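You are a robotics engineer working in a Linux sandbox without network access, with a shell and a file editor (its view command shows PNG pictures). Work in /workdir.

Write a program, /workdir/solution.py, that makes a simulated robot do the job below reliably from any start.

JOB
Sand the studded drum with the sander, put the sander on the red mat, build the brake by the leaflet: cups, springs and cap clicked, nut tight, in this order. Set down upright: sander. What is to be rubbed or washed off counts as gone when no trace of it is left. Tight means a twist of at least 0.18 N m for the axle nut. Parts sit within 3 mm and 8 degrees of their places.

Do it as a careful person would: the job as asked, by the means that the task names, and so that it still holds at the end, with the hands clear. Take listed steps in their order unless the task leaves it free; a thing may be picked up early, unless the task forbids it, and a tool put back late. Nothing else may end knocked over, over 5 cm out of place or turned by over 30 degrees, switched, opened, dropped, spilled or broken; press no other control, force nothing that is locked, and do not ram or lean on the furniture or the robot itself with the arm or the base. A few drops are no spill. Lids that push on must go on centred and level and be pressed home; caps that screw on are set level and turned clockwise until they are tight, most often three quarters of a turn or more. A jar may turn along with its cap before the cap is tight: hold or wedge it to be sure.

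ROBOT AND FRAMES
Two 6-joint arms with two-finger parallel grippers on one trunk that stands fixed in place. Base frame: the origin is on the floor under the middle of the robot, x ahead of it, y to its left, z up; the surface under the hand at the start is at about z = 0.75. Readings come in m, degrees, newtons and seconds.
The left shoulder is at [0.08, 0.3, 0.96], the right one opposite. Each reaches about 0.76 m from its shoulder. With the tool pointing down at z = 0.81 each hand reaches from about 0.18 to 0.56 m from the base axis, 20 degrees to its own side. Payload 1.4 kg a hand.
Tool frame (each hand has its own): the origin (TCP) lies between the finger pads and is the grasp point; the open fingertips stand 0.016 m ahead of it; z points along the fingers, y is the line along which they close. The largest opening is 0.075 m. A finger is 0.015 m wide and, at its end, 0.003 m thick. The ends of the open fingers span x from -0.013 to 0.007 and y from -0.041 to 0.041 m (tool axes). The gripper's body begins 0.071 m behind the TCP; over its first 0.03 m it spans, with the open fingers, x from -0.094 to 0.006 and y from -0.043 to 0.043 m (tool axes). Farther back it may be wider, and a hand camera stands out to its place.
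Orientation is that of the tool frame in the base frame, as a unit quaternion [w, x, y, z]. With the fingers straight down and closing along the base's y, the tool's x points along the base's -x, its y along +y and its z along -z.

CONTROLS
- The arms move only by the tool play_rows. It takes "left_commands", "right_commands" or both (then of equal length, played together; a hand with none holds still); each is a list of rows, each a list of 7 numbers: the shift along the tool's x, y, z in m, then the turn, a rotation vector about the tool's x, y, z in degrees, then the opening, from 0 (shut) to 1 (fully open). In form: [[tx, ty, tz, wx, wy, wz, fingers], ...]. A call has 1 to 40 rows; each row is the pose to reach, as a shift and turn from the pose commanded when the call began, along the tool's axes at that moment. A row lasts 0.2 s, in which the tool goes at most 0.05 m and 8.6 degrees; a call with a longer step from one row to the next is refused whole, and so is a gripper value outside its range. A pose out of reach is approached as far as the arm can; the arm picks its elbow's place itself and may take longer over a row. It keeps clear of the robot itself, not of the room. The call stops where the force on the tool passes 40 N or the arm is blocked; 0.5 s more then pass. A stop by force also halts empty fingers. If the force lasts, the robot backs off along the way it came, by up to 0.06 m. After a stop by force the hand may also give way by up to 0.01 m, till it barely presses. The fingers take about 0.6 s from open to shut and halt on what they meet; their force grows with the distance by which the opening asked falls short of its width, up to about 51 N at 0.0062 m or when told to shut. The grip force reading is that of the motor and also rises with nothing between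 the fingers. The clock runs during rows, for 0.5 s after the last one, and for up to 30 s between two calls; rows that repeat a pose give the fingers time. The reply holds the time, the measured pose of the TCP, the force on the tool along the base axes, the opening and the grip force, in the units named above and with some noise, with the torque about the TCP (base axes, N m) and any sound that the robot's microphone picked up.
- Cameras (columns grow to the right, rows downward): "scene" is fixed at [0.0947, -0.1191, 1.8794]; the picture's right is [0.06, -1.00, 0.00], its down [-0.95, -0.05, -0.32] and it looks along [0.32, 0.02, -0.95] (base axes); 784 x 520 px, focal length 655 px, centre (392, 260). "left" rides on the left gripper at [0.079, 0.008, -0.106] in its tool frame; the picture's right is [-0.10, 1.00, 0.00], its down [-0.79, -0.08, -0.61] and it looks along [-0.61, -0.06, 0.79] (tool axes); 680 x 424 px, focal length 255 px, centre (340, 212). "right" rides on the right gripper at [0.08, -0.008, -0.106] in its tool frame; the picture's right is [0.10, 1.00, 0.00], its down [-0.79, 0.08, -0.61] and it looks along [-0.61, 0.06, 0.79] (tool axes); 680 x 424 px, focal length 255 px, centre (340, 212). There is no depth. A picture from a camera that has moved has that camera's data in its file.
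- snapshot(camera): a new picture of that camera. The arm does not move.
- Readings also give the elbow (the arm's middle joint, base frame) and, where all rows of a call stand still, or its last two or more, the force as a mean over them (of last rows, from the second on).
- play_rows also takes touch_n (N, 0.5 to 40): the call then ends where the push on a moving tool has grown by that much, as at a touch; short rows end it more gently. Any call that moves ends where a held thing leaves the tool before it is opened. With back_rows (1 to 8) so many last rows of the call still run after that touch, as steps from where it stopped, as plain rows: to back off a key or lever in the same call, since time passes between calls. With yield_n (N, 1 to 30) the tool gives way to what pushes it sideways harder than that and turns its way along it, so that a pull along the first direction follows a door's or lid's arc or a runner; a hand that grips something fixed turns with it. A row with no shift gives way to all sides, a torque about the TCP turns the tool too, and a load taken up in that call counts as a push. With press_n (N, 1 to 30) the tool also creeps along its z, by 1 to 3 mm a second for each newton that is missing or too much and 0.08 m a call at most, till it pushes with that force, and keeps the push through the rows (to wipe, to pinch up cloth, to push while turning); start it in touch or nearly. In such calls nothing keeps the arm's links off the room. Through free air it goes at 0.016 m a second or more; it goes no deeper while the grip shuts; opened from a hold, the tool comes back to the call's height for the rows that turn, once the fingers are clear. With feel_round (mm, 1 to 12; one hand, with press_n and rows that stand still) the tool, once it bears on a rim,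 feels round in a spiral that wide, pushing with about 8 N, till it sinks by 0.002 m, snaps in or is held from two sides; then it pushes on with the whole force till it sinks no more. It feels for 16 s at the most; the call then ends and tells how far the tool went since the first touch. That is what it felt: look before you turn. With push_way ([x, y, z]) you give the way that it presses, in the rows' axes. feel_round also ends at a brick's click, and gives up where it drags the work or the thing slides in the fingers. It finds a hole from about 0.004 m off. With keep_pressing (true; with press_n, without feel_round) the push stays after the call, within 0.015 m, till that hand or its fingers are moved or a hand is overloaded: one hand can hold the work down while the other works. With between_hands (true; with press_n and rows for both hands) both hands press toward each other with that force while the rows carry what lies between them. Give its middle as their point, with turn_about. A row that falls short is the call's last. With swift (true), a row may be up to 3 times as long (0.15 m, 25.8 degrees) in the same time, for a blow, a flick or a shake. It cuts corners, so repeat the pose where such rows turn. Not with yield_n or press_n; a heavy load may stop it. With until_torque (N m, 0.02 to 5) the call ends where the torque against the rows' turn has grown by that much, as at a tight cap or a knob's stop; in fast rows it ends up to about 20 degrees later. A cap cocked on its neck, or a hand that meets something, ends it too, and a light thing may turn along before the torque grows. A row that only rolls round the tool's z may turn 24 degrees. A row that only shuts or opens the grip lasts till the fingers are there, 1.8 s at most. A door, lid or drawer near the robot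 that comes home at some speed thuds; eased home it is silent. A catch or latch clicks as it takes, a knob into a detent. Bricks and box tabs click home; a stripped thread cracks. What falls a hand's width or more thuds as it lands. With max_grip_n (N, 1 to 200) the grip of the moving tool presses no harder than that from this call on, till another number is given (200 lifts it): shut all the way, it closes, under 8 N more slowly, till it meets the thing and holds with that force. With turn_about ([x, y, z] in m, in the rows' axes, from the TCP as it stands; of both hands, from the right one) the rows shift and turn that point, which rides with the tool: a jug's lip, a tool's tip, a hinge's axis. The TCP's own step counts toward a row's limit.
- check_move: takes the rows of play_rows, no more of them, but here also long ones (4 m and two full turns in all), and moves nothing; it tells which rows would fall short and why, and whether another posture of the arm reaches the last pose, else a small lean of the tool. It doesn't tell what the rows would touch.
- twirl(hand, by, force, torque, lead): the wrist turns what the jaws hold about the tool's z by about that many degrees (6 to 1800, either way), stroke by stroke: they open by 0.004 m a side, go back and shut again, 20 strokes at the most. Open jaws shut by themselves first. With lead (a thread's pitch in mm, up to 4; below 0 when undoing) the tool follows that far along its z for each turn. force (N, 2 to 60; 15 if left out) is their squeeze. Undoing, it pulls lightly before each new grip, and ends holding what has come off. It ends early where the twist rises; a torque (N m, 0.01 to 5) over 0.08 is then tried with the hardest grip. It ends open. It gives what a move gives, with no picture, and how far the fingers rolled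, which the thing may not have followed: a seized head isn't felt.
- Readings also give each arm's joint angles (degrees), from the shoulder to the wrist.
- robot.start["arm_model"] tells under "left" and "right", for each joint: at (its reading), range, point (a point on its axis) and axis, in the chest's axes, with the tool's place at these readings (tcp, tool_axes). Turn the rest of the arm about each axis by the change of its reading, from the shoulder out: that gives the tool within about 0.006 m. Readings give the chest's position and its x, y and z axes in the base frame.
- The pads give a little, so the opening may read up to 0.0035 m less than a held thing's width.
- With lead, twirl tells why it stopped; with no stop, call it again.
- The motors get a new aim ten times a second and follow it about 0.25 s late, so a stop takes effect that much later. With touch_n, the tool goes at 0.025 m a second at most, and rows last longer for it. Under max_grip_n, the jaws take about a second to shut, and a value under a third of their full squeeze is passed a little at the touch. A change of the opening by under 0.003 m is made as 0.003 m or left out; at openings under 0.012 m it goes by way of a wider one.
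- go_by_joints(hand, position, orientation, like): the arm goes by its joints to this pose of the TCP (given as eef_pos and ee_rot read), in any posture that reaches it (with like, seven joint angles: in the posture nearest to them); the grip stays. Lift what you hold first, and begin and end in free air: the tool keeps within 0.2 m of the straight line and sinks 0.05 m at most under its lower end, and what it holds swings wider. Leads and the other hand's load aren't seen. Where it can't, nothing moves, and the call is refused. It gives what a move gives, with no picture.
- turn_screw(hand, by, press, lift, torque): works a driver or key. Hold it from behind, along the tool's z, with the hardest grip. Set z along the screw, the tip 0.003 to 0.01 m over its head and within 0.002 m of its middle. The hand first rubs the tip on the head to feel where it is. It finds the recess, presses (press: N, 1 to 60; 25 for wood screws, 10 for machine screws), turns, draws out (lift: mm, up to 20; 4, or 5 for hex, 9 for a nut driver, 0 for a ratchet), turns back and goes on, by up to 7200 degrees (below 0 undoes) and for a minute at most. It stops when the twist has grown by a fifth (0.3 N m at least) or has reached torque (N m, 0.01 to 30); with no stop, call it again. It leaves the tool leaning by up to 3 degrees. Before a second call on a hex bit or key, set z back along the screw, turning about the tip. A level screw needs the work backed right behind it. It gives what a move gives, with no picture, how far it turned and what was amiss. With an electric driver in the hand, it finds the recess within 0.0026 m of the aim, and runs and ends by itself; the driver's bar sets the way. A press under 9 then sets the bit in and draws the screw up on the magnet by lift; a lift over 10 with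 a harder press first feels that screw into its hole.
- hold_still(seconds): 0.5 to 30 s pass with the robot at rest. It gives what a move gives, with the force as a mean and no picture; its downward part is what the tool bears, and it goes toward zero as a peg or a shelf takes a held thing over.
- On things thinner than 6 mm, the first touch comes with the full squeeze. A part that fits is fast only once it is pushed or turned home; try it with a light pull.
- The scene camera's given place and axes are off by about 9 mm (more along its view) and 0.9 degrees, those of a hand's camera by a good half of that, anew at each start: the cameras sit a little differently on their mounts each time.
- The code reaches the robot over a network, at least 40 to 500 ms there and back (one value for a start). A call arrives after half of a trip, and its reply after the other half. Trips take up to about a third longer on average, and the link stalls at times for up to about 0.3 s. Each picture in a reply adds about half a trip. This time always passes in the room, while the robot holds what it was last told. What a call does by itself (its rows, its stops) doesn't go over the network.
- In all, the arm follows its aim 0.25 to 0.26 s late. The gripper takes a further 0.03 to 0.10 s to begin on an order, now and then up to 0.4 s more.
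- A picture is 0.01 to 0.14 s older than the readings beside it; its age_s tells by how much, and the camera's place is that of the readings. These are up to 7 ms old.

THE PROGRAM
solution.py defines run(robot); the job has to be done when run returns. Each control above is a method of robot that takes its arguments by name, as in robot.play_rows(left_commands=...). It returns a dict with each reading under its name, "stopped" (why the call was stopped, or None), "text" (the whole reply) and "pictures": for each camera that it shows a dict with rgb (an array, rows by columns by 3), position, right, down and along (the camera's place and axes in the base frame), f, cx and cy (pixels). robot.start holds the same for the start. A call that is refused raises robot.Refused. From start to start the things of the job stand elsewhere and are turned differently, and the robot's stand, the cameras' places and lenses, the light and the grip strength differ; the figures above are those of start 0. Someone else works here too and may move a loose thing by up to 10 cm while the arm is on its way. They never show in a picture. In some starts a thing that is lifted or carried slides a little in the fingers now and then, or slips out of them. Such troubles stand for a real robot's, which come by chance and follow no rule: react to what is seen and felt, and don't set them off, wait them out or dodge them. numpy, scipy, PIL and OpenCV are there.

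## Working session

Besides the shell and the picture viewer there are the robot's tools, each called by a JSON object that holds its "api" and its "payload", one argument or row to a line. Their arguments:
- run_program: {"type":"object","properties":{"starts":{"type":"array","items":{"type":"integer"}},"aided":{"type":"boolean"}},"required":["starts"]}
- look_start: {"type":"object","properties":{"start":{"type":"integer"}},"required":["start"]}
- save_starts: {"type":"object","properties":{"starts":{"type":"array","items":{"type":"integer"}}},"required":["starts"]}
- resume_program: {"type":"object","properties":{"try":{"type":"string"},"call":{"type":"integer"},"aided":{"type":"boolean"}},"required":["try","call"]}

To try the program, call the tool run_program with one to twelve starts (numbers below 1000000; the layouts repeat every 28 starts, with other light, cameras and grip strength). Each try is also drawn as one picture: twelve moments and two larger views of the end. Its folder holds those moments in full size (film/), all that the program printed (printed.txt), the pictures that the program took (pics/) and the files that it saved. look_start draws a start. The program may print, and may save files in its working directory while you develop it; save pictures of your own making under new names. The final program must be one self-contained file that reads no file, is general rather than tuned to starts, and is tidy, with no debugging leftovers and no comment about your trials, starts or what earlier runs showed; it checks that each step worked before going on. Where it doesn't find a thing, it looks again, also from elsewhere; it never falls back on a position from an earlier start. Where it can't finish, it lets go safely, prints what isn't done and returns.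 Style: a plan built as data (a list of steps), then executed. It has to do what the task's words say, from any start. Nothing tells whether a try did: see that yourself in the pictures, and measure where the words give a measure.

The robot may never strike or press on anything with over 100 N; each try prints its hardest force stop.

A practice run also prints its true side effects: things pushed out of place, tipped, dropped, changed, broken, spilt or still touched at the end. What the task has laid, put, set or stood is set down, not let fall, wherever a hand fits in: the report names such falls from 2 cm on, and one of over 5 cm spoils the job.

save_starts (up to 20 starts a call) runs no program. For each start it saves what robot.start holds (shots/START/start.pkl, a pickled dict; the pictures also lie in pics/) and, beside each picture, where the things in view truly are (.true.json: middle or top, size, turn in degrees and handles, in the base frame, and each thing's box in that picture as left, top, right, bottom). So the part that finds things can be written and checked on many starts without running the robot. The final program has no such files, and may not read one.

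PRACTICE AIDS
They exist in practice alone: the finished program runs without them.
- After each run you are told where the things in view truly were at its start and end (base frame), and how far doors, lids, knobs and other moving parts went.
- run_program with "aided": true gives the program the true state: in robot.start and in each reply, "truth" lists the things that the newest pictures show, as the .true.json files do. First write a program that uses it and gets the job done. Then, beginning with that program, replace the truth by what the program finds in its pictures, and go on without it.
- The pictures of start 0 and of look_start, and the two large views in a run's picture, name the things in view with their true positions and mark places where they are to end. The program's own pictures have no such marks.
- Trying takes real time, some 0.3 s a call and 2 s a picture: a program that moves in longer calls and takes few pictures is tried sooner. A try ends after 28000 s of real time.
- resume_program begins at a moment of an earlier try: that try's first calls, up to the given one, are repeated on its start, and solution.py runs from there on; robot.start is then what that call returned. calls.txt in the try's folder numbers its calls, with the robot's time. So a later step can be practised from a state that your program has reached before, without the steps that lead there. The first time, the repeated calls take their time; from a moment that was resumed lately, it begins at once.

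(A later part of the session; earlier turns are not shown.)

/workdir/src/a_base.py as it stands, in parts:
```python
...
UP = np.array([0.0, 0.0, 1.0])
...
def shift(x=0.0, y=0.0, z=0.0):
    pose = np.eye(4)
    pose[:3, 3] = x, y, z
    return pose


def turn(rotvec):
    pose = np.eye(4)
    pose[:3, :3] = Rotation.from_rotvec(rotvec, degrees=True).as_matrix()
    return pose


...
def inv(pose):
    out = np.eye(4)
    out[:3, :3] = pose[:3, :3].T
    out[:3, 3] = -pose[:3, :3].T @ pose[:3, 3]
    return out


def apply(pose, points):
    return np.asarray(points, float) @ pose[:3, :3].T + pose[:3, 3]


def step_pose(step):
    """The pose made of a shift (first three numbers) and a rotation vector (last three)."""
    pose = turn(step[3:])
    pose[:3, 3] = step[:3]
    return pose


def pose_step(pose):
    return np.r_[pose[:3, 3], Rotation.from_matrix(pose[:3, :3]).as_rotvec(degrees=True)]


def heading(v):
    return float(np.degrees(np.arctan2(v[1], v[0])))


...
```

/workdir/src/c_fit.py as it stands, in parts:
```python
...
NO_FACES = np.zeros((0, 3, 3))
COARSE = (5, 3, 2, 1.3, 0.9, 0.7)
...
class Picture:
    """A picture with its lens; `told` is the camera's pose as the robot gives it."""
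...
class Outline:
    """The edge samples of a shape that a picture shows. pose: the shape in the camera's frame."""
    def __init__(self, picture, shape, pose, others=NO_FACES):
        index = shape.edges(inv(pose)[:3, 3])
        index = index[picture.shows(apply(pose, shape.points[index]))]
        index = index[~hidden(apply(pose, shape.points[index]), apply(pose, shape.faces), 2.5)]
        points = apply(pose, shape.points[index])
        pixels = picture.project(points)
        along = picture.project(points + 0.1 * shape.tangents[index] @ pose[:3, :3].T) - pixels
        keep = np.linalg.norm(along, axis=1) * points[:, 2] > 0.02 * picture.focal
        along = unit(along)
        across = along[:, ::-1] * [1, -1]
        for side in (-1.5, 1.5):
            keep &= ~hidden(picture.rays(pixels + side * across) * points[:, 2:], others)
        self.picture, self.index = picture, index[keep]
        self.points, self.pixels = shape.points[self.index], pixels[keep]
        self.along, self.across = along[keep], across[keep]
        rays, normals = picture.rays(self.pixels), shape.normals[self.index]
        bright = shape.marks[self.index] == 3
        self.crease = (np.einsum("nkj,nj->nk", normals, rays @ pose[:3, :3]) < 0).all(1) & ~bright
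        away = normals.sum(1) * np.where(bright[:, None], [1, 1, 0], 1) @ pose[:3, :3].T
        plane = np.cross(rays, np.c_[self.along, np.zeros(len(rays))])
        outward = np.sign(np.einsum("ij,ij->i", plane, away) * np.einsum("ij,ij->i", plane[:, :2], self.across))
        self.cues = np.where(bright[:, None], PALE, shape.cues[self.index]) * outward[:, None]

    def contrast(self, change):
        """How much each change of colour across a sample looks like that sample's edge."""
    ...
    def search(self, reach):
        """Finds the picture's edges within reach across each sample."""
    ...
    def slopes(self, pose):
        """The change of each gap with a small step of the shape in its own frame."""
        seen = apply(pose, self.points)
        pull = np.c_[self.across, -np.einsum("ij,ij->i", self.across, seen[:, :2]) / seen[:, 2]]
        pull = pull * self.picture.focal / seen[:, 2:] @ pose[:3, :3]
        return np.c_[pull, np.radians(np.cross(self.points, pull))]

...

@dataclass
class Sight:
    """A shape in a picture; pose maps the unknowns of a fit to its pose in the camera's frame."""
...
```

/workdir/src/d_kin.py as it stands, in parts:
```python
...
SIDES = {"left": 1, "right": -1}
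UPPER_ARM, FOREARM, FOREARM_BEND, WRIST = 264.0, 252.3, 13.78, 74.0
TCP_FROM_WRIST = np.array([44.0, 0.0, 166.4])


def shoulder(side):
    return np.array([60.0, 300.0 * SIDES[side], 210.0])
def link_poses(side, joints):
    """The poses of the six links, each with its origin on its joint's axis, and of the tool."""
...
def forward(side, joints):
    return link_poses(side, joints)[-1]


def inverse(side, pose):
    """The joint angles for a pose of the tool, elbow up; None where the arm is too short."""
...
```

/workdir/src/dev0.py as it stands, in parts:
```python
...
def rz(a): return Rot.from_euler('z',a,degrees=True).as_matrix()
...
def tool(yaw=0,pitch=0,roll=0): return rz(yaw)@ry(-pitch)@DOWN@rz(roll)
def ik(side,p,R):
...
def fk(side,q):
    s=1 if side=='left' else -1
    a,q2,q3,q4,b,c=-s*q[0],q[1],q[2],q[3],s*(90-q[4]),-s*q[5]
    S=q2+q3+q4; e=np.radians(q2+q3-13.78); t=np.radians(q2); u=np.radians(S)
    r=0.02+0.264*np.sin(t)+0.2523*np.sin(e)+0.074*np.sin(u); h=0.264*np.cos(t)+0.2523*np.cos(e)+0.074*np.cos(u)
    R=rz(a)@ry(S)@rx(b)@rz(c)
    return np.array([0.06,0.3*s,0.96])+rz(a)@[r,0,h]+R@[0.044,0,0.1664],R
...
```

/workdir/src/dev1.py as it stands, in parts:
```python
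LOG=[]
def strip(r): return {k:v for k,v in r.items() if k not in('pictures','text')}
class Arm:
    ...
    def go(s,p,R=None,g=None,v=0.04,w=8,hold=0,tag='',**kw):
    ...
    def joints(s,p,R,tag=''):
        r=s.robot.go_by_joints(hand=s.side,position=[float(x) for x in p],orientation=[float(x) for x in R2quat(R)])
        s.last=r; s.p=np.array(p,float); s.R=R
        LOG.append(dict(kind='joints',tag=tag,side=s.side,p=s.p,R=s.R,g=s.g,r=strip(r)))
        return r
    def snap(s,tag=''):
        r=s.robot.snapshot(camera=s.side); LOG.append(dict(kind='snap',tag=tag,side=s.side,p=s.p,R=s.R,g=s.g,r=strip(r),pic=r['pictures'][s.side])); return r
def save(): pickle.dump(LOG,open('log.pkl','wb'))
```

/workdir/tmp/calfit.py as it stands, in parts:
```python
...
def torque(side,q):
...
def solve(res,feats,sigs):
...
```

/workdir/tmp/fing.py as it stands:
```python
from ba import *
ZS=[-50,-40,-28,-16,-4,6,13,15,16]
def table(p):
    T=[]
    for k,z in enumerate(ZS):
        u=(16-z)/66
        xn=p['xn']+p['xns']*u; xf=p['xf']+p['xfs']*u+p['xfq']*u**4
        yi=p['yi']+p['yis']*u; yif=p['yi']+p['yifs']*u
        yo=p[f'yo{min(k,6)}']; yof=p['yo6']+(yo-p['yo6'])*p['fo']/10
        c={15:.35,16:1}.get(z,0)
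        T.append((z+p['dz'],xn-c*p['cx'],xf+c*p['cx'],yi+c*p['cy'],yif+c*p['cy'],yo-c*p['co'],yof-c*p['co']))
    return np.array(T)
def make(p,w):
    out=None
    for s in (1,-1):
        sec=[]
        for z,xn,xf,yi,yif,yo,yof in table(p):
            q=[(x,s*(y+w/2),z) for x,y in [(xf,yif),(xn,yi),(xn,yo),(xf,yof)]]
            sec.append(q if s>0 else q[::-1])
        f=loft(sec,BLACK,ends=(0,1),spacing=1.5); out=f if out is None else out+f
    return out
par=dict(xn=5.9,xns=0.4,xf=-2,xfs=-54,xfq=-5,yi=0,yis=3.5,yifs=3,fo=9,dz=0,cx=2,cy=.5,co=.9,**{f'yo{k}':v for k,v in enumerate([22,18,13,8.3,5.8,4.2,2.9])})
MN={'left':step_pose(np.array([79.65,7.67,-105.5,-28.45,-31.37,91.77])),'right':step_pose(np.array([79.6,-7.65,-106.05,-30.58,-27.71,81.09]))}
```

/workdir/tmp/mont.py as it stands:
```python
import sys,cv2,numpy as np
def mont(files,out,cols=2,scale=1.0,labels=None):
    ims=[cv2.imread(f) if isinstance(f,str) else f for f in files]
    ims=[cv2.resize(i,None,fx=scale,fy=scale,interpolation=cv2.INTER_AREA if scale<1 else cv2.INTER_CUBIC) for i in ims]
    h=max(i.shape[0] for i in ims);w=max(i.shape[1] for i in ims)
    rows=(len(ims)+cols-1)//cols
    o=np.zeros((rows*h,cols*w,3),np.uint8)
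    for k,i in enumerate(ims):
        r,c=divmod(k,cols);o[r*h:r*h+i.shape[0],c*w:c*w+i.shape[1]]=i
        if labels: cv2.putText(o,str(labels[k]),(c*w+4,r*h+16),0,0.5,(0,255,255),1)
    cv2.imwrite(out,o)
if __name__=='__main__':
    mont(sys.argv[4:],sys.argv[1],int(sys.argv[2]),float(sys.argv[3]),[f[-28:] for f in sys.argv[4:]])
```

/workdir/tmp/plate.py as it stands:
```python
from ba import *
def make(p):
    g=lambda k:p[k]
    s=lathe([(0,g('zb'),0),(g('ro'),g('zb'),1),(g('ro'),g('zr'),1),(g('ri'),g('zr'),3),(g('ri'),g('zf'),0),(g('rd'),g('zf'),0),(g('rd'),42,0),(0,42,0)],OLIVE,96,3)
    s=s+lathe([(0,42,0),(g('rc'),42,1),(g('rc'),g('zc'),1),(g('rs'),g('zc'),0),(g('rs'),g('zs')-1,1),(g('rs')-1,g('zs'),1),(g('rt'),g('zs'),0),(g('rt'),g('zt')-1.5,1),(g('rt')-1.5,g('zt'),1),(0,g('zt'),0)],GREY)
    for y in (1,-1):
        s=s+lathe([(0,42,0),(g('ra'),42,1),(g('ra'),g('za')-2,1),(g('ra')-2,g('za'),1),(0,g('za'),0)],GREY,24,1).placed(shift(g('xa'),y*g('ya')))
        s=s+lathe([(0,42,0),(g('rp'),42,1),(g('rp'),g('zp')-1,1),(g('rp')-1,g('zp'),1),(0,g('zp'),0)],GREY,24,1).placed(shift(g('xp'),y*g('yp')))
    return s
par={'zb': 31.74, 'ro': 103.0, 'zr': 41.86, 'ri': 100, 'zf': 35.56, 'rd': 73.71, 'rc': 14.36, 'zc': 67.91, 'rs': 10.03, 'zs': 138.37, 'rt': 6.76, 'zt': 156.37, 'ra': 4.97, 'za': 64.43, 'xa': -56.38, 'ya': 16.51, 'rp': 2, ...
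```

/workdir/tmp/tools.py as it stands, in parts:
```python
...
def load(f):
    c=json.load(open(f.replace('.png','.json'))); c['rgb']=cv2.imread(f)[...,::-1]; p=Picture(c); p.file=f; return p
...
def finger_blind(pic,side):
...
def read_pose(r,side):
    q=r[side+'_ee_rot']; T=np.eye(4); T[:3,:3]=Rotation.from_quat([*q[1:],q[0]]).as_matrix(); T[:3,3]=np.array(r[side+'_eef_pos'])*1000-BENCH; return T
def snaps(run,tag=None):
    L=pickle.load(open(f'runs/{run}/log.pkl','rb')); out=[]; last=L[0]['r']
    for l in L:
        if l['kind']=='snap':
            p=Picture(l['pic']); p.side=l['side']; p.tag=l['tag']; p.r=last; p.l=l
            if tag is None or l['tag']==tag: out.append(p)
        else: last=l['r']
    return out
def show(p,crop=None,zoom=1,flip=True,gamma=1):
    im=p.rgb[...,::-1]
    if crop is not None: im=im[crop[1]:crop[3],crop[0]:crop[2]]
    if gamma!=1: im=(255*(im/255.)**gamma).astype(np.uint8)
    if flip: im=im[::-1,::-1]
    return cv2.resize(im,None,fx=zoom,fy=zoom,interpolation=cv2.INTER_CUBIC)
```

```bash
cd /workdir; export OMP_NUM_THREADS=1; cat > tmp/run3.py <<'E'
def run(robot):
    LOG.append(dict(kind='start',r=strip(robot.start)))
    L=Arm(robot,'left'); R=Arm(robot,'right')
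    L.go(L.p+[0,0,0.1]); R.go(R.p+[0,0,0.1])
    # camera collision
    R.go([0.47,-0.1,0.95],tool(25,70)); R.go([0.6,-0.16,0.95],tool(15,70)); r=R.go([0.68,-0.22,0.86],tool(8,70),hold=1)
    print('cmd',R.p,r['text'])
    print(robot.check_move(right_commands=[[0,0,0,0,0,0,1],[0,0,0.5,0,0,0,1]]))
    R.go([0.68,-0.22,0.95]); R.go([0.47,-0.21,0.95],tool(0,70));R.go([0.47,-0.21,0.9],tool(0,70))
    R.go([0.35,-0.3,0.98],tool(0,20))
    L.go([0.3,0.2,0.95],tool(-20,10)); L.go([0.45,0.085,0.95],tool(-30,70));r=L.go([0.425,0.09,0.84],tool(-30,70),hold=1)
    r=L.go([0.425,0.09,0.775],touch_n=8); print('cmd',L.p,r['text']); print(robot.check_move(left_commands=[[0,0,0,0,0,0,1],[0,0,0.5,0,0,0,1]]))
    R.snap('cam'); L.snap('cam')
    print(L.go(L.p,hold=2)['left_eef_pos']); print(L.go(L.p+[0,0,0.05],hold=1)['left_eef_pos']); print(L.go(L.p+[0,0,0.05],hold=1)['left_eef_pos'])
    r=L.joints([0.42,0.1,0.92],tool(-30,40)); print(r['text'])
    p,Ro=np.array([0.5,0.07,0.87]),tool(-28,22); L.go(p+[0,0,0.04],Ro); L.go(p,Ro,hold=1)
    q0=ik('left',p,Ro); print(q0)
    for j,steps in [(0,[1,.6,.3,.15,0,-.15,-.3,-.45,-.6,-.8,-1,-.6,-.3,-.15,0,.15,.3,.45,.6,.8,1]),(4,[2,1.2,.9,.6,.3,0,-.3,-.6,-.9,-1.2,-.4,-.1,.2,.5,.8,1.1,1.4]),(5,[2,1.2,.9,.6,.3,0,-.3,-.6,-.9,-1.2,-.4,-.1,.2,.5,.8,1.1,1.4]),(3,[2,1.2,.9,.6,.3,0,-.3,-.6,-.9,-1.2,-.4,-.1,.2,.5,.8,1.1,1.4])]:
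        for s in steps:
            q=q0.copy(); q[j]+=s; L.go(*fk('left',q),hold=1); L.snap(f'lash{j}')
        q0=q
    save()
E
cat src/dev0.py src/dev1.py tmp/run3.py > solution.py
```

```text
(no output)
```

{"api": "run_program", "payload": {
  "starts": [0]
}}

```text
start 0: the program ran to its end; ended at 144 s after 167 calls; force stops 0; side effects: none; picture: runs/009_start0/film.png
truly, at the start (base frame, m): sander middle [0.367, -0.126, 0.768], turned -90.0 degrees; studded drum middle [0.523, -0.371, 0.798], turned 101.0 degrees; red mat top [0.36, -0.32, 0.755], turned -90.0 degrees; wheel cylinder middle [0.629, 0.152, 0.763], turned 180.0 degrees; relined shoe middle [0.464, 0.366, 0.764], turned 89.0 degrees; wheel bearing middle [0.477, 0.453, 0.756], turned 87.0 degrees; relined shoe middle [0.465, 0.161, 0.764], turned -76.0 degrees; wheel bearing middle [0.388, -0.208, 0.756], turned 142.0 degrees; spacer tube middle [0.457, 0.276, 0.772], turned 149.0 degrees; axle washer middle [0.365, -0.015, 0.763], turned -90.0 degrees; hold-down cup middle [0.32, 0.405, 0.756], turned -104.0 degrees; hold-down cup middle [0.343, 0.332, 0.756], turned -99.0 degrees; return spring middle [0.555, 0.267, 0.754], turned -125.0 degrees; return spring middle [0.724, 0.267, 0.754], turned -31.0 degrees; axle nut middle [0.465, -0.121, 0.756], turned -44.0 degrees; dust cap middle [0.601, 0.418, 0.765], turned -26.0 degrees
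truly, at the end (base frame, m): sander middle [0.367, -0.126, 0.768], turned -90.0 degrees; studded drum middle [0.523, -0.371, 0.798], turned 101.0 degrees; red mat top [0.36, -0.32, 0.755], turned -90.0 degrees; wheel cylinder middle [0.629, 0.152, 0.763], turned 180.0 degrees; relined shoe middle [0.464, 0.366, 0.764], turned 89.0 degrees; wheel bearing middle [0.477, 0.453, 0.756], turned 87.0 degrees; relined shoe middle [0.465, 0.161, 0.764], turned -76.0 degrees; wheel bearing middle [0.388, -0.208, 0.756], turned 142.0 degrees; spacer tube middle [0.457, 0.276, 0.772], turned 149.0 degrees; axle washer middle [0.365, -0.015, 0.763], turned -90.0 degrees; return spring middle [0.555, 0.267, 0.754], turned -125.0 degrees; return spring middle [0.724, 0.267, 0.754], turned -31.0 degrees; axle nut middle [0.465, -0.121, 0.756], turned -44.0 degrees; dust cap middle [0.601, 0.418, 0.765], turned -26.0 degrees; cork-lined disc middle [0.455, -0.55, 0.819], turned 0.0 degrees; cork-lined disc middle [0.455, -0.58, 0.819], turned 0.0 degrees
.0]]
{'stopped': None, 'text': 'right hand would fall short: row 2 (row 2: the arm is stretched; short by 0.37 m and 0.0 degrees; no clear posture reaches the last pose from here)', 'right hand would fall short': 'row 2 (row 2: the arm is stretched; short by 0.37 m and 0.0 degrees; no clear posture reaches the last pose from here)', 'pictures': {}}
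cmd [0.425 0.09  0.775] clock: 24.3
left_eef_pos: [0.4221, 0.092, 0.8047]
left_ee_rot: [0.55, 0.213, 0.794, -0.148]
left_ft_force: [-0.3, 0.0, 1.4]
left_wrist_torque: [0.08, 0.14, 0.0]
left_opening: 0.075
left_grip_force: 0.0
left_joint angles: [29.7, 34.0, 0.0, 150.5, -74.0, 89.6, -0.1]
left_elbow: [0.206, 0.217, 1.179]
right_eef_pos: [0.3483, -0.2988, 0.9776]
right_ee_rot: [0.175, 0.002, 0.985, -0.005]
right_ft_force: [0.0, 0.1, 0.2]
right_wrist_torque: [0.02, -0.01, -0.01]
right_opening: 0.075
right_grip_force: 0.1
right_joint angles: [0.5, -5.5, 0.0, 110.3, 55.1, 90.7, 0.7]
right_elbow: [0.0551, -0.3, 1.2231]
left joints allow a turn about the tool's z of: [90.0, -90.0]
chest position: [0.0001, 0.0002, 0.96]
chest axes: [[1.0, 0.0, 0.0], [0.0, 1.0, 0.0], [0.0, 0.0, 1.0]]
stopped in row 2 (left hand): the force on the tool changed by as much as was asked; the commanded pose now lies on the row's line, as far along as the tool got
{'stopped': None, 'text': 'left hand would fall short: row 2 (row 2: the arm is stretched; short by 0.175 m and 0.0 degrees; no clear posture reaches the last pose from here)', 'left hand would fall short': 'row 2 (row 2: the arm is stretched; short by 0.175 m and 0.0 degrees; no clear posture reaches the last pose from here)', 'pictures': {}}
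[0.4227, 0.0912, 0.8054]
[0.4251, 0.0911, 0.8517]
[0.4219, 0.0921, 0.8993]
clock: 30.6
left_eef_pos: [0.4176, 0.0977, 0.9214]
left_ee_rot: [0.335, 0.243, 0.906, -0.093]
left_ft_force: [-0.7, 0.3, -0.1]
left_wrist_torque: [-0.04, -0.02, -0.01]
left_opening: 0.075
left_grip_force: 0.0
left_joint angles: [29.2, 6.9, 0.0, 117.7, 14.7, 89.1, -0.5]
left_elbow: [0.1052, 0.2751, 1.222]
right_eef_pos: [0.3483, -0.2988, 0.9776]
right_ee_rot: [0.175, 0.002, 0.985, -0.005]
right_ft_force: [-0.3, 0.5, -0.9]
right_wrist_torque: [-0.01, 0.0, 0.01]
right_opening: 0.075
right_grip_force: 0.0
right_joint angles: [0.5, -5.5, 0.0, 110.3, 55.1, 90.7, 0.7]
right_elbow: [0.0551, -0.3, 1.2231]
chest position: [0.0001, 0.0002, 0.96]
chest axes: [[1.0, 0.0, 0.0], [0.0, 1.0, 0.0], [0.0, 0.0, 1.0]]
[27.57903383 42.66855463 71.32511791 44.0068646  89.84230452 -0.39031402]
```

```bash
cd /workdir; export OMP_NUM_THREADS=1; cat > tmp/a.py <<'E'
from tools import *
S=snaps('009_start0','cam')
mont([show(p,flip=True) for p in S]+[cv2.imread('runs/009_start0/film/'+sorted(os.listdir('runs/009_start0/film'))[2])],'tmp/m1.png',3,.8)
print(S[1].told[:3,3])
E
python tmp/a.py; head -30 runs/009_start0/printed.txt | tail -12; sed -n 1,14p runs/009_start0/calls.txt | cut -c1-200
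```

```text
[316.9 161.9  16.6]
chest position: [0.0001, 0.0002, 0.96]
chest axes: [[1.0, 0.0, 0.0], [0.0, 1.0, 0.0], [0.0, 0.0, 1.0]]
{'stopped': None, 'text': 'right hand would fall short: row 2 (row 2: the arm is stretched; short by 0.37 m and 0.0 degrees; no clear posture reaches the last pose from here)', 'right hand would fall short': 'row 2 (row 2: the arm is stretched; short by 0.37 m and 0.0 degrees; no clear posture reaches the last pose from here)', 'pictures': {}}
cmd [0.425 0.09  0.775] clock: 24.3
left_eef_pos: [0.4221, 0.092, 0.8047]
left_ee_rot: [0.55, 0.213, 0.794, -0.148]
left_ft_force: [-0.3, 0.0, 1.4]
left_wrist_torque: [0.08, 0.14, 0.0]
left_opening: 0.075
left_grip_force: 0.0
left_joint angles: [29.7, 34.0, 0.0, 150.5, -74.0, 89.6, -0.1]
left_elbow: [0.206, 0.217, 1.179]
1 1.3 s play_rows
2 2.6 s play_rows
3 5.4 s play_rows
4 7.0 s play_rows
5 8.8 s play_rows
6 9.0 s check_move
7 10.4 s play_rows
8 12.3 s play_rows
9 13.5 s play_rows
10 15.8 s play_rows
11 17.5 s play_rows
12 20.1 s play_rows
13 21.6 s play_rows
14 24.3 s play_rows
```

View /workdir/tmp/m1.png

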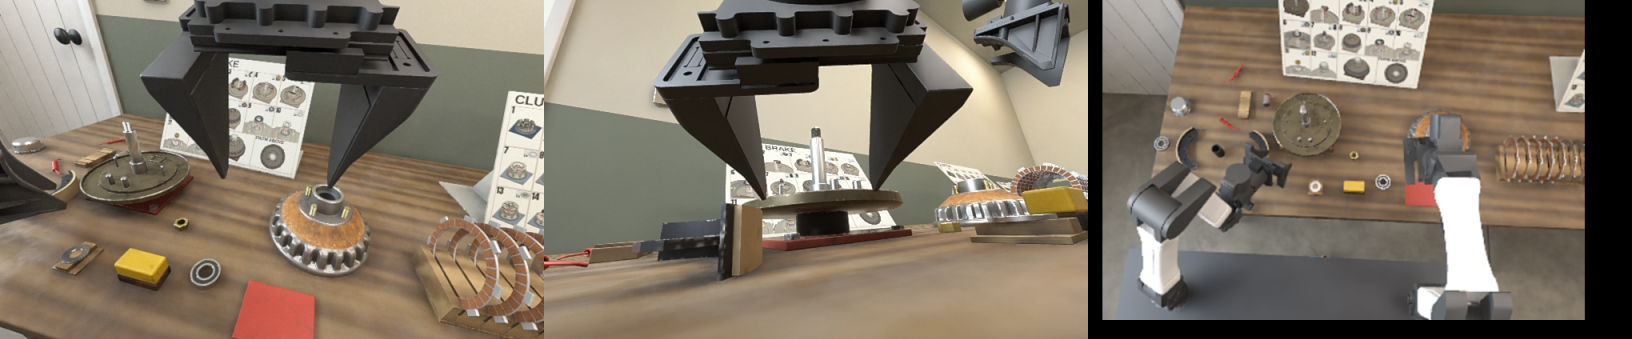

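```bash
cd /workdir; export OMP_NUM_THREADS=1; cat > tmp/a.py <<'E'
from plate import *
from fing import MN
from calfit import torque
fp,MM=pickle.load(open('tmp/fing.pkl','rb'))
pp=pickle.load(open('tmp/plate.pkl','rb')); pp=pp if isinstance(pp,dict) else pp[0]
sh=make({k:v*0.977 for k,v in pp.items()})
S=[p for p in snaps('009_start0') if p.tag!='cam']
d=pickle.load(open('shots/0/start.pkl','rb')); M=inv(read_pose(d,'left'))@Picture(d['pictures']['left']).told
Mt=MN['left']@step_pose(MM[(0,'left')]); PL=shift(545,27,1)@rz(1.2); off=np.array([-.4,.6,-1.2,1,2.2,2.1])
rows=[]
for p in S:
    finger_blind(p,'left'); q=inverse('left',p.told@inv(M)); j=int(p.tag[4])
    P0=inv(forward('left',q+off)@Mt)@PL
    s=Sight(p,sh,lambda x:P0@step_pose(x)); x,_=fit([s],[5,5,5,2,2,2]); P=P0@step_pose(x)
    C=np.eye(4);C[:3,:3]=p.l['R'];C[:3,3]=p.l['p']*1000-BENCH
    rows.append((j,q,inverse('left',C),P,s.weight,s.score))
for j in (0,4,5,3):
    R=[r for r in rows if r[0]==j]; T0=forward('left',R[0][1]+off)@Mt@R[0][3]; o=[]
    for _,q,qc,P,W,sc in R:
        f=lambda d:pose_step(inv(P)@inv(forward('left',q+off+d)@Mt)@T0)
        e=f(np.zeros(6)); J=np.array([(f(k*.01)-e)/.01 for k in np.eye(6)]).T
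        sg=np.full(6,.02); sg[j]=1
        d=-np.linalg.solve(J.T@W@J+np.diag(sg**-2),J.T@W@e)
        o.append((qc[j]-R[0][2][j],q[j]-R[0][1][j],q[j]-R[0][1][j]+d[j],d[j],np.abs(np.delete(q-R[0][1],j)).max(),sc))
    print(j,'cmd,read,true,diff,others,score',torque('left',q)); print(np.array(o).T)
E
python tmp/a.py
```

```text
0 cmd,read,true,diff,others,score [ 0.   10.33  5.29  0.63  0.   -0.  ]
[[ 0.   -0.4  -0.7  -0.85 -1.   -1.15 -1.3  -1.45 -1.6  -1.8  -2.   -1.6  -1.3  -1.15 -1.   -0.85 -0.7  -0.55 -0.4  -0.2   0.  ]
 [ 0.   -0.14 -0.3  -0.36 -0.38 -0.41 -0.56 -0.76 -0.9  -1.   -1.14 -1.07 -0.93 -0.83 -0.8  -0.67 -0.56 -0.45 -0.2  -0.09  0.15]
 [ 0.   -0.   -0.   -0.01 -0.02 -0.04 -0.2  -0.38 -0.54 -0.63 -0.76 -0.77 -0.78 -0.76 -0.76 -0.63 -0.53 -0.44 -0.19 -0.08  0.15]
 [ 0.    0.14  0.3   0.35  0.37  0.37  0.36  0.38  0.35  0.37  0.38  0.3   0.14  0.07  0.04  0.03  0.02  0.    0.01  0.01  0.01]
 [ 0.    0.11  0.09  0.09  0.07  0.08  0.12  0.13  0.21  0.17  0.24  0.24  0.16  0.26  0.29  0.32  0.35  0.35  0.35  0.39  0.4 ]
 [ 0.62  0.61  0.62  0.63  0.63  0.62  0.62  0.62  0.62  0.62  0.63  0.64  0.64  0.63  0.62  0.62  0.62  0.61  0.62  0.62  0.61]]
4 cmd,read,true,diff,others,score [ 0.   10.34  5.29  0.63 -0.01  0.  ]
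[[ 0.   -0.8  -1.1  -1.4  -1.7  -2.   -2.3  -2.6  -2.9  -3.2  -2.4  -2.1  -1.8  -1.5  -1.2  -0.9  -0.6 ]
 [ 0.   -0.13 -0.79 -0.78 -0.78 -1.38 -1.38 -1.97 -1.97 -2.54 -2.36 -2.37 -1.92 -1.53 -1.53 -0.9  -0.9 ]
 [ 0.    0.02 -0.69 -0.63 -0.62 -1.3  -1.29 -1.87 -1.82 -2.5  -2.38 -2.46 -2.03 -1.61 -1.7  -0.97 -1.08]
 [ 0.    0.15  0.1   0.15  0.16  0.08  0.09  0.1   0.14  0.05 -0.01 -0.09 -0.11 -0.08 -0.17 -0.07 -0.18]
 [ 0.    0.03  0.05  0.07  0.09  0.15  0.17  0.1   0.1   0.08  0.1   0.15  0.07  0.09  0.09  0.19  0.2 ]
 [ 0.62  0.61  0.61  0.61  0.62  0.61  0.61  0.63  0.62  0.62  0.62  0.62  0.61  0.61  0.61  0.62  0.62]]
5 cmd,read,true,diff,others,score [ 0.   10.34  5.29  0.63 -0.01  0.  ]
[[ 0.   -0.8  -1.1  -1.4  -1.7  -2.   -2.3  -2.6  -2.9  -3.2  -2.4  -2.1  -1.8  -1.5  -1.2  -0.9  -0.6 ]
 [ 0.   -0.05 -0.38 -0.38 -0.61 -1.3  -1.31 -1.86 -1.87 -1.87 -1.83 -1.83 -1.56 -1.56 -1.44 -0.92 -0.92]
 [-0.   -0.05 -0.29 -0.34 -0.45 -1.16 -1.19 -1.81 -1.85 -1.8  -1.78 -1.79 -1.65 -1.73 -1.52 -0.92 -0.9 ]
 [-0.    0.01  0.09  0.04  0.16  0.15  0.11  0.06  0.02  0.08  0.05  0.04 -0.09 -0.17 -0.08  0.    0.02]
 [ 0.    0.01  0.17  0.17  0.31  0.25  0.26  0.41  0.41  0.41  0.39  0.38  0.36  0.36  0.35  0.37  0.38]
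 [ 0.61  0.62  0.61  0.61  0.62  0.62  0.62  0.62  0.61  0.62  0.6   0.61  0.6   0.61  0.61  0.62  0.62]]
3 cmd,read,true,diff,others,score [ 0.   10.31  5.26  0.6  -0.01  0.  ]
[[ 0.   -0.8  -1.1  -1.4  -1.7  -2.   -2.3  -2.6  -2.9  -3.2  -2.4  -2.1  -1.8  -1.5  -1.2  -0.9  -0.6 ]
 [ 0.   -0.02 -0.84 -0.83 -0.85 -1.65 -1.66 -1.85 -2.05 -2.06 -2.15 -2.12 -1.61 -1.62 -1.09 -1.1  -0.78]
 [-0.   -0.03 -0.8  -0.8  -0.84 -1.63 -1.66 -1.88 -2.07 -2.09 -2.13 -2.12 -1.62 -1.61 -1.1  -1.11 -0.85]
 [-0.   -0.    0.04  0.03  0.01  0.02 -0.   -0.03 -0.02 -0.02  0.02  0.   -0.01  0.   -0.01 -0.01 -0.08]
 [ 0.    0.1   0.23  0.22  0.26  0.24  0.24  0.45  0.4   0.41  0.36  0.35  0.46  0.45  0.55  0.51  0.51]
 [ 0.62  0.62  0.61  0.6   0.61  0.63  0.63  0.63  0.61  0.61  0.61  0.62  0.62  0.61  0.61  0.61  0.62]]
```

```bash
cd /workdir; export OMP_NUM_THREADS=1; python - <<'E'
s=open('src/c_fit.py').read()
s=s[:s.index("@dataclass\nclass Sight")]
s=s.replace('''        self.cues = np.where(bright[:, None], PALE, shape.cues[self.index]) * outward[:, None]
''','''        self.cues = np.where(bright[:, None], PALE, shape.cues[self.index]) * outward[:, None]
        self.swell = outward * ~self.crease
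''')
s=s.replace('''"""The change of each gap with a small step of the shape in its own frame."""''','''"""The change of each gap with a small step of the shape in its own frame, and with blur."""''')
s=s.replace("np.radians(np.cross(self.points, pull))]","np.radians(np.cross(self.points, pull)), self.swell]")
open('src/c_fit.py','w').write(s)
s=open('src/a_base.py').read()
s=s.replace('''def heading(v):''','''def adjoint(pose):
    """Maps a small step of a frame, in its own axes, to the same motion in the outer axes."""
    out = np.zeros((6, 6))
    out[:3, :3] = out[3:, 3:] = pose[:3, :3]
    out[:3, 3:] = np.radians(np.cross(pose[:3, 3], pose[:3, :3].T).T)
    return out


def heading(v):''')
open('src/a_base.py','w').write(s)
s=open('src/d_kin.py').read()
s=s.rstrip()+'''


def screws(side, links):
    """Columns: the motion, in the base's axes, for one degree of each joint."""
    s = SIDES[side]
    axes = np.array([link[:3, k] * sign for link, k, sign in zip(links, (2, 1, 1, 1, 0, 2), (-s, 1, 1, 1, -s, -s))])
    return np.c_[np.radians(np.cross([link[:3, 3] for link in links[:6]], axes)), axes].T


def joint_torques(side, joints, force, point, torque=(0.0, 0.0, 0.0)):
    """What a force (N) at a point of the tool and a torque (N m) come to at the joints."""
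    moment = np.cross(point, force) / 1000 + torque
    return screws(side, link_poses(side, joints)).T @ np.r_[np.degrees(force) / 1000, moment]


def weight_torques(side, joints):
    links = link_poses(side, joints)
    motions, torques = screws(side, links), np.zeros(6)
    for k, (mass, centre) in LINK_MASSES.items():
        force = -9.81 * mass * UP
        torques[:k + 1] += motions[:, :k + 1].T @ np.r_[np.degrees(force), np.cross(apply(links[k], centre), force)] / 1000
    return torques


'''
s=s.replace('''TCP_FROM_WRIST = np.array([44.0, 0.0, 166.4])
''','''TCP_FROM_WRIST = np.array([44.0, 0.0, 166.4])
LINK_MASSES = {1: (1.2, (0, 0, 132)), 2: (0.8, (0, 0, 130)), 3: (0.4, (-20, 0, 50)), 4: (0.4, (0, 0, 20)),
               5: (0.7, (10, 0, 80))}
''')
open('src/d_kin.py','w').write(s)
E
cat > src/e_belief.py <<'E'
# ---------------------------------------------------------------------------------------------
# Belief: one Gaussian over the arms' errors and the things' poses, sharpened by every picture.
# A frame is a function of the unknowns; it gives a pose and that pose's motion for each unknown.
# ---------------------------------------------------------------------------------------------


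class Belief:
    def __init__(self):
        self.mean, self.cov, self.blocks = np.zeros(0), np.zeros((0, 0)), {}

    def reset(self, key, sigma, mean=0.0):
        """Forgets a block of unknowns, or makes a new one."""
        if key not in self.blocks:
            self.blocks[key] = slice(len(self.mean), len(self.mean) + len(sigma))
            self.mean, self.cov = np.pad(self.mean, (0, len(sigma))), np.pad(self.cov, (0, len(sigma)))
        self.fade(key, np.zeros(len(sigma)), sigma)
        self.mean[self.blocks[key]] = mean

    def fade(self, key, kept, sigma):
        """Keeps a share of each unknown of a block and adds fresh doubt."""
        block = self.blocks[key]
        self.mean[block] *= kept
        self.cov[block] *= np.reshape(kept, (-1, 1))
        self.cov[:, block] *= kept
        self.cov[block, block] += np.diag(np.square(sigma))

    def stepped(self, x, key, outer, pose):
        """The frame at a pose within an outer one, moved by a block's step along the outer axes."""
        block, (parent, motion) = self.blocks[key], outer
        origin = parent @ shift(*pose[:3, 3] + x[block][:3])
        motion = motion.copy()
        motion[:, block] += adjoint(origin)
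        spin = pose.copy()
        spin[:3, 3] = 0
        return origin @ turn(x[block][3:]) @ spin, motion

    def fit(self, picture, camera, sights, hiders=NO_FACES, spreads=COARSE, start=None):
        """The belief as it would be after laying the sights on the picture."""
        x = (self.mean if start is None else start).copy()
        size = 7 * len(sights)
        doubt = np.diag(np.concatenate([sight.doubt for sight in sights]) ** 2)
        extra = np.zeros(size)
        for spread in spreads:
            poses, chain = self._relative(x, camera, sights)
            faces = [apply(pose, sight.shape.faces) for sight, pose in zip(sights, poses)]
            fixed = apply(inv(camera(self.mean)[0]), hiders)
            outlines = [Outline(picture, sight.shape, pose, np.concatenate([fixed] + faces[:k] + faces[k + 1:]))
                        .search(2 * spread + 1) for k, (sight, pose) in enumerate(zip(sights, poses))]
            prior = chain @ self.cov @ chain.T + doubt
            origin = chain @ (x - self.mean)
            for _ in range(4):
                steps = chain @ (x - self.mean) + extra
                weight, pull, scores = np.zeros((size, size)), np.zeros(size), []
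                for k, (outline, pose) in enumerate(zip(outlines, poses)):
                    block = slice(7 * k, 7 * k + 7)
                    slopes = outline.slopes(pose)
                    gaps = slopes @ (steps - origin)[block]
                    targets, weights = outline.targets(gaps, spread)
                    scores.append(weights.sum() / max(len(gaps), 1))
                    weights = weights / (1 + spread) ** 2 * 2
                    weight[block, block] = slopes.T @ (slopes * weights[:, None])
                    pull[block] = slopes.T @ (weights * (targets - gaps))
                gain = np.linalg.inv(np.eye(size) + weight @ prior)
                drive = gain @ (pull + weight @ steps)
                x, extra = self.mean + self.cov @ chain.T @ drive, doubt @ drive
        spread = self.cov @ chain.T
        cov = self.cov - spread @ gain @ weight @ spread.T
        return Fit(x, (cov + cov.T) / 2, scores, [len(outline.index) for outline in outlines],
                   float(np.sqrt(drive @ prior @ drive)))

    @staticmethod
    def _relative(x, camera, sights):
        eye, eye_motion = camera(x)
        poses, chain = [], np.zeros((len(sights), 7, len(x)))
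        for k, sight in enumerate(sights):
            pose, motion = sight.frame(x)
            poses.append(inv(eye) @ pose)
            chain[k, :6] = adjoint(inv(pose)) @ (motion - eye_motion)
        return poses, chain.reshape(-1, len(x))

    def accept(self, fit):
        self.mean, self.cov = fit.mean, fit.cov


@dataclass
class Fit:
    mean: np.ndarray
    cov: np.ndarray
    scores: list      # for each sight, the share of its edge samples that met an edge
    counts: list      # for each sight, the number of its edge samples in view
    surprise: float   # how far the unknowns moved, in standard deviations


@dataclass
class Sight:
    """A shape that rides on a frame."""
    shape: Shape
    frame: object

    @property
    def doubt(self):
        """The error of the model itself, as a step and as a swell of the outline in pixels."""
        reach = np.ptp(self.shape.points, axis=0).max() / 2
        return np.r_[[0.12] * 3, [np.degrees(0.12 / reach)] * 3, 0.25]


E
cat > tmp/a.py <<'E'
from tools import *
from calfit import torque
q=np.array([20,40,70,30,60,20.]); print(weight_torques('left',q),torque('left',q))
L=link_poses('right',q); S=screws('right',L)
for j in range(6):
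    d=pose_step(forward('right',q+np.eye(6)[j]*1e-3)@inv(L[-1]))/1e-3; print(abs(d-S[:,j]).max(),end=' ')
T=L[-1]; d=np.array([1,2,3,.4,.5,.6])*1e-3; print(pose_step(T@step_pose(d)@inv(T))*1e3,adjoint(T)@d*1e3)
import fing
fp,MM=pickle.load(open('tmp/fing.pkl','rb')); print(fing.table(fp).round(1).tolist())
print(pickle.load(open('tmp/plate.pkl','rb'))[0] if not isinstance(pickle.load(open('tmp/plate.pkl','rb')),dict) else pickle.load(open('tmp/plate.pkl','rb')))
E
python tmp/a.py
```

```text
[ 0.   10.52  5.7   0.99  0.26 -0.04] [ 0.   10.52  5.7   0.99  0.26 -0.04]
4.569257854458719e-05 3.1984805434259744e-05 6.278710854079605e-05 5.862338158646452e-05 4.2193439756310624e-05 8.558935685698543e-05 [-2.98  5.24  5.81 -0.3   0.77 -0.3 ] [-2.98  5.24  5.81 -0.3   0.77 -0.3 ]
[[-49.0, 6.3, -67.1, 3.3, 2.9, 23.3, 23.6], [-39.0, 6.3, -56.2, 2.8, 2.4, 19.2, 19.5], [-27.0, 6.3, -44.4, 2.2, 1.9, 14.2, 14.4], [-15.0, 6.3, -33.5, 1.6, 1.4, 9.0, 9.1], [-3.0, 6.2, -23.1, 1.0, 0.9, 6.0, 6.1], [7.0, 6.2, -14.6, 0.5, 0.5, 4.5, 4.5], [14.0, 6.2, -8.6, 0.2, 0.2, 3.2, 3.2], [16.0, 5.5, -6.2, 0.3, 0.3, 2.9, 2.9], [17.0, 4.2, -4.1, 0.6, 0.6, 2.3, 2.3]]
{'zb': np.float64(33.61069030882308), 'ro': np.float64(102.8182410714189), 'zr': np.float64(42.73904293779721), 'ri': np.float64(99.834638965054), 'zf': np.float64(35.4850871642646), 'rd': np.float64(73.50973266546683), 'rc': np.float64(14.344726493486306), 'zc': np.float64(68.53373150876098), 'rs': np.float64(10.165053620171541), 'zs': np.float64(137.53237888615092), 'rt': np.float64(6.756232863644579), 'zt': np.float64(156.49185233446678), 'ra': np.float64(5.031892405528206), 'za': np.float64(64.35152709428499), 'xa': np.float64(-56.51442397294424), 'ya': np.float64(16.466562050682292), 'rp': np.float64(2.2972607911113747), 'zp': np.float64(66.74782719744945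), 'xp': np.float64(0.22289468480942448), 'yp': 57.77}
```

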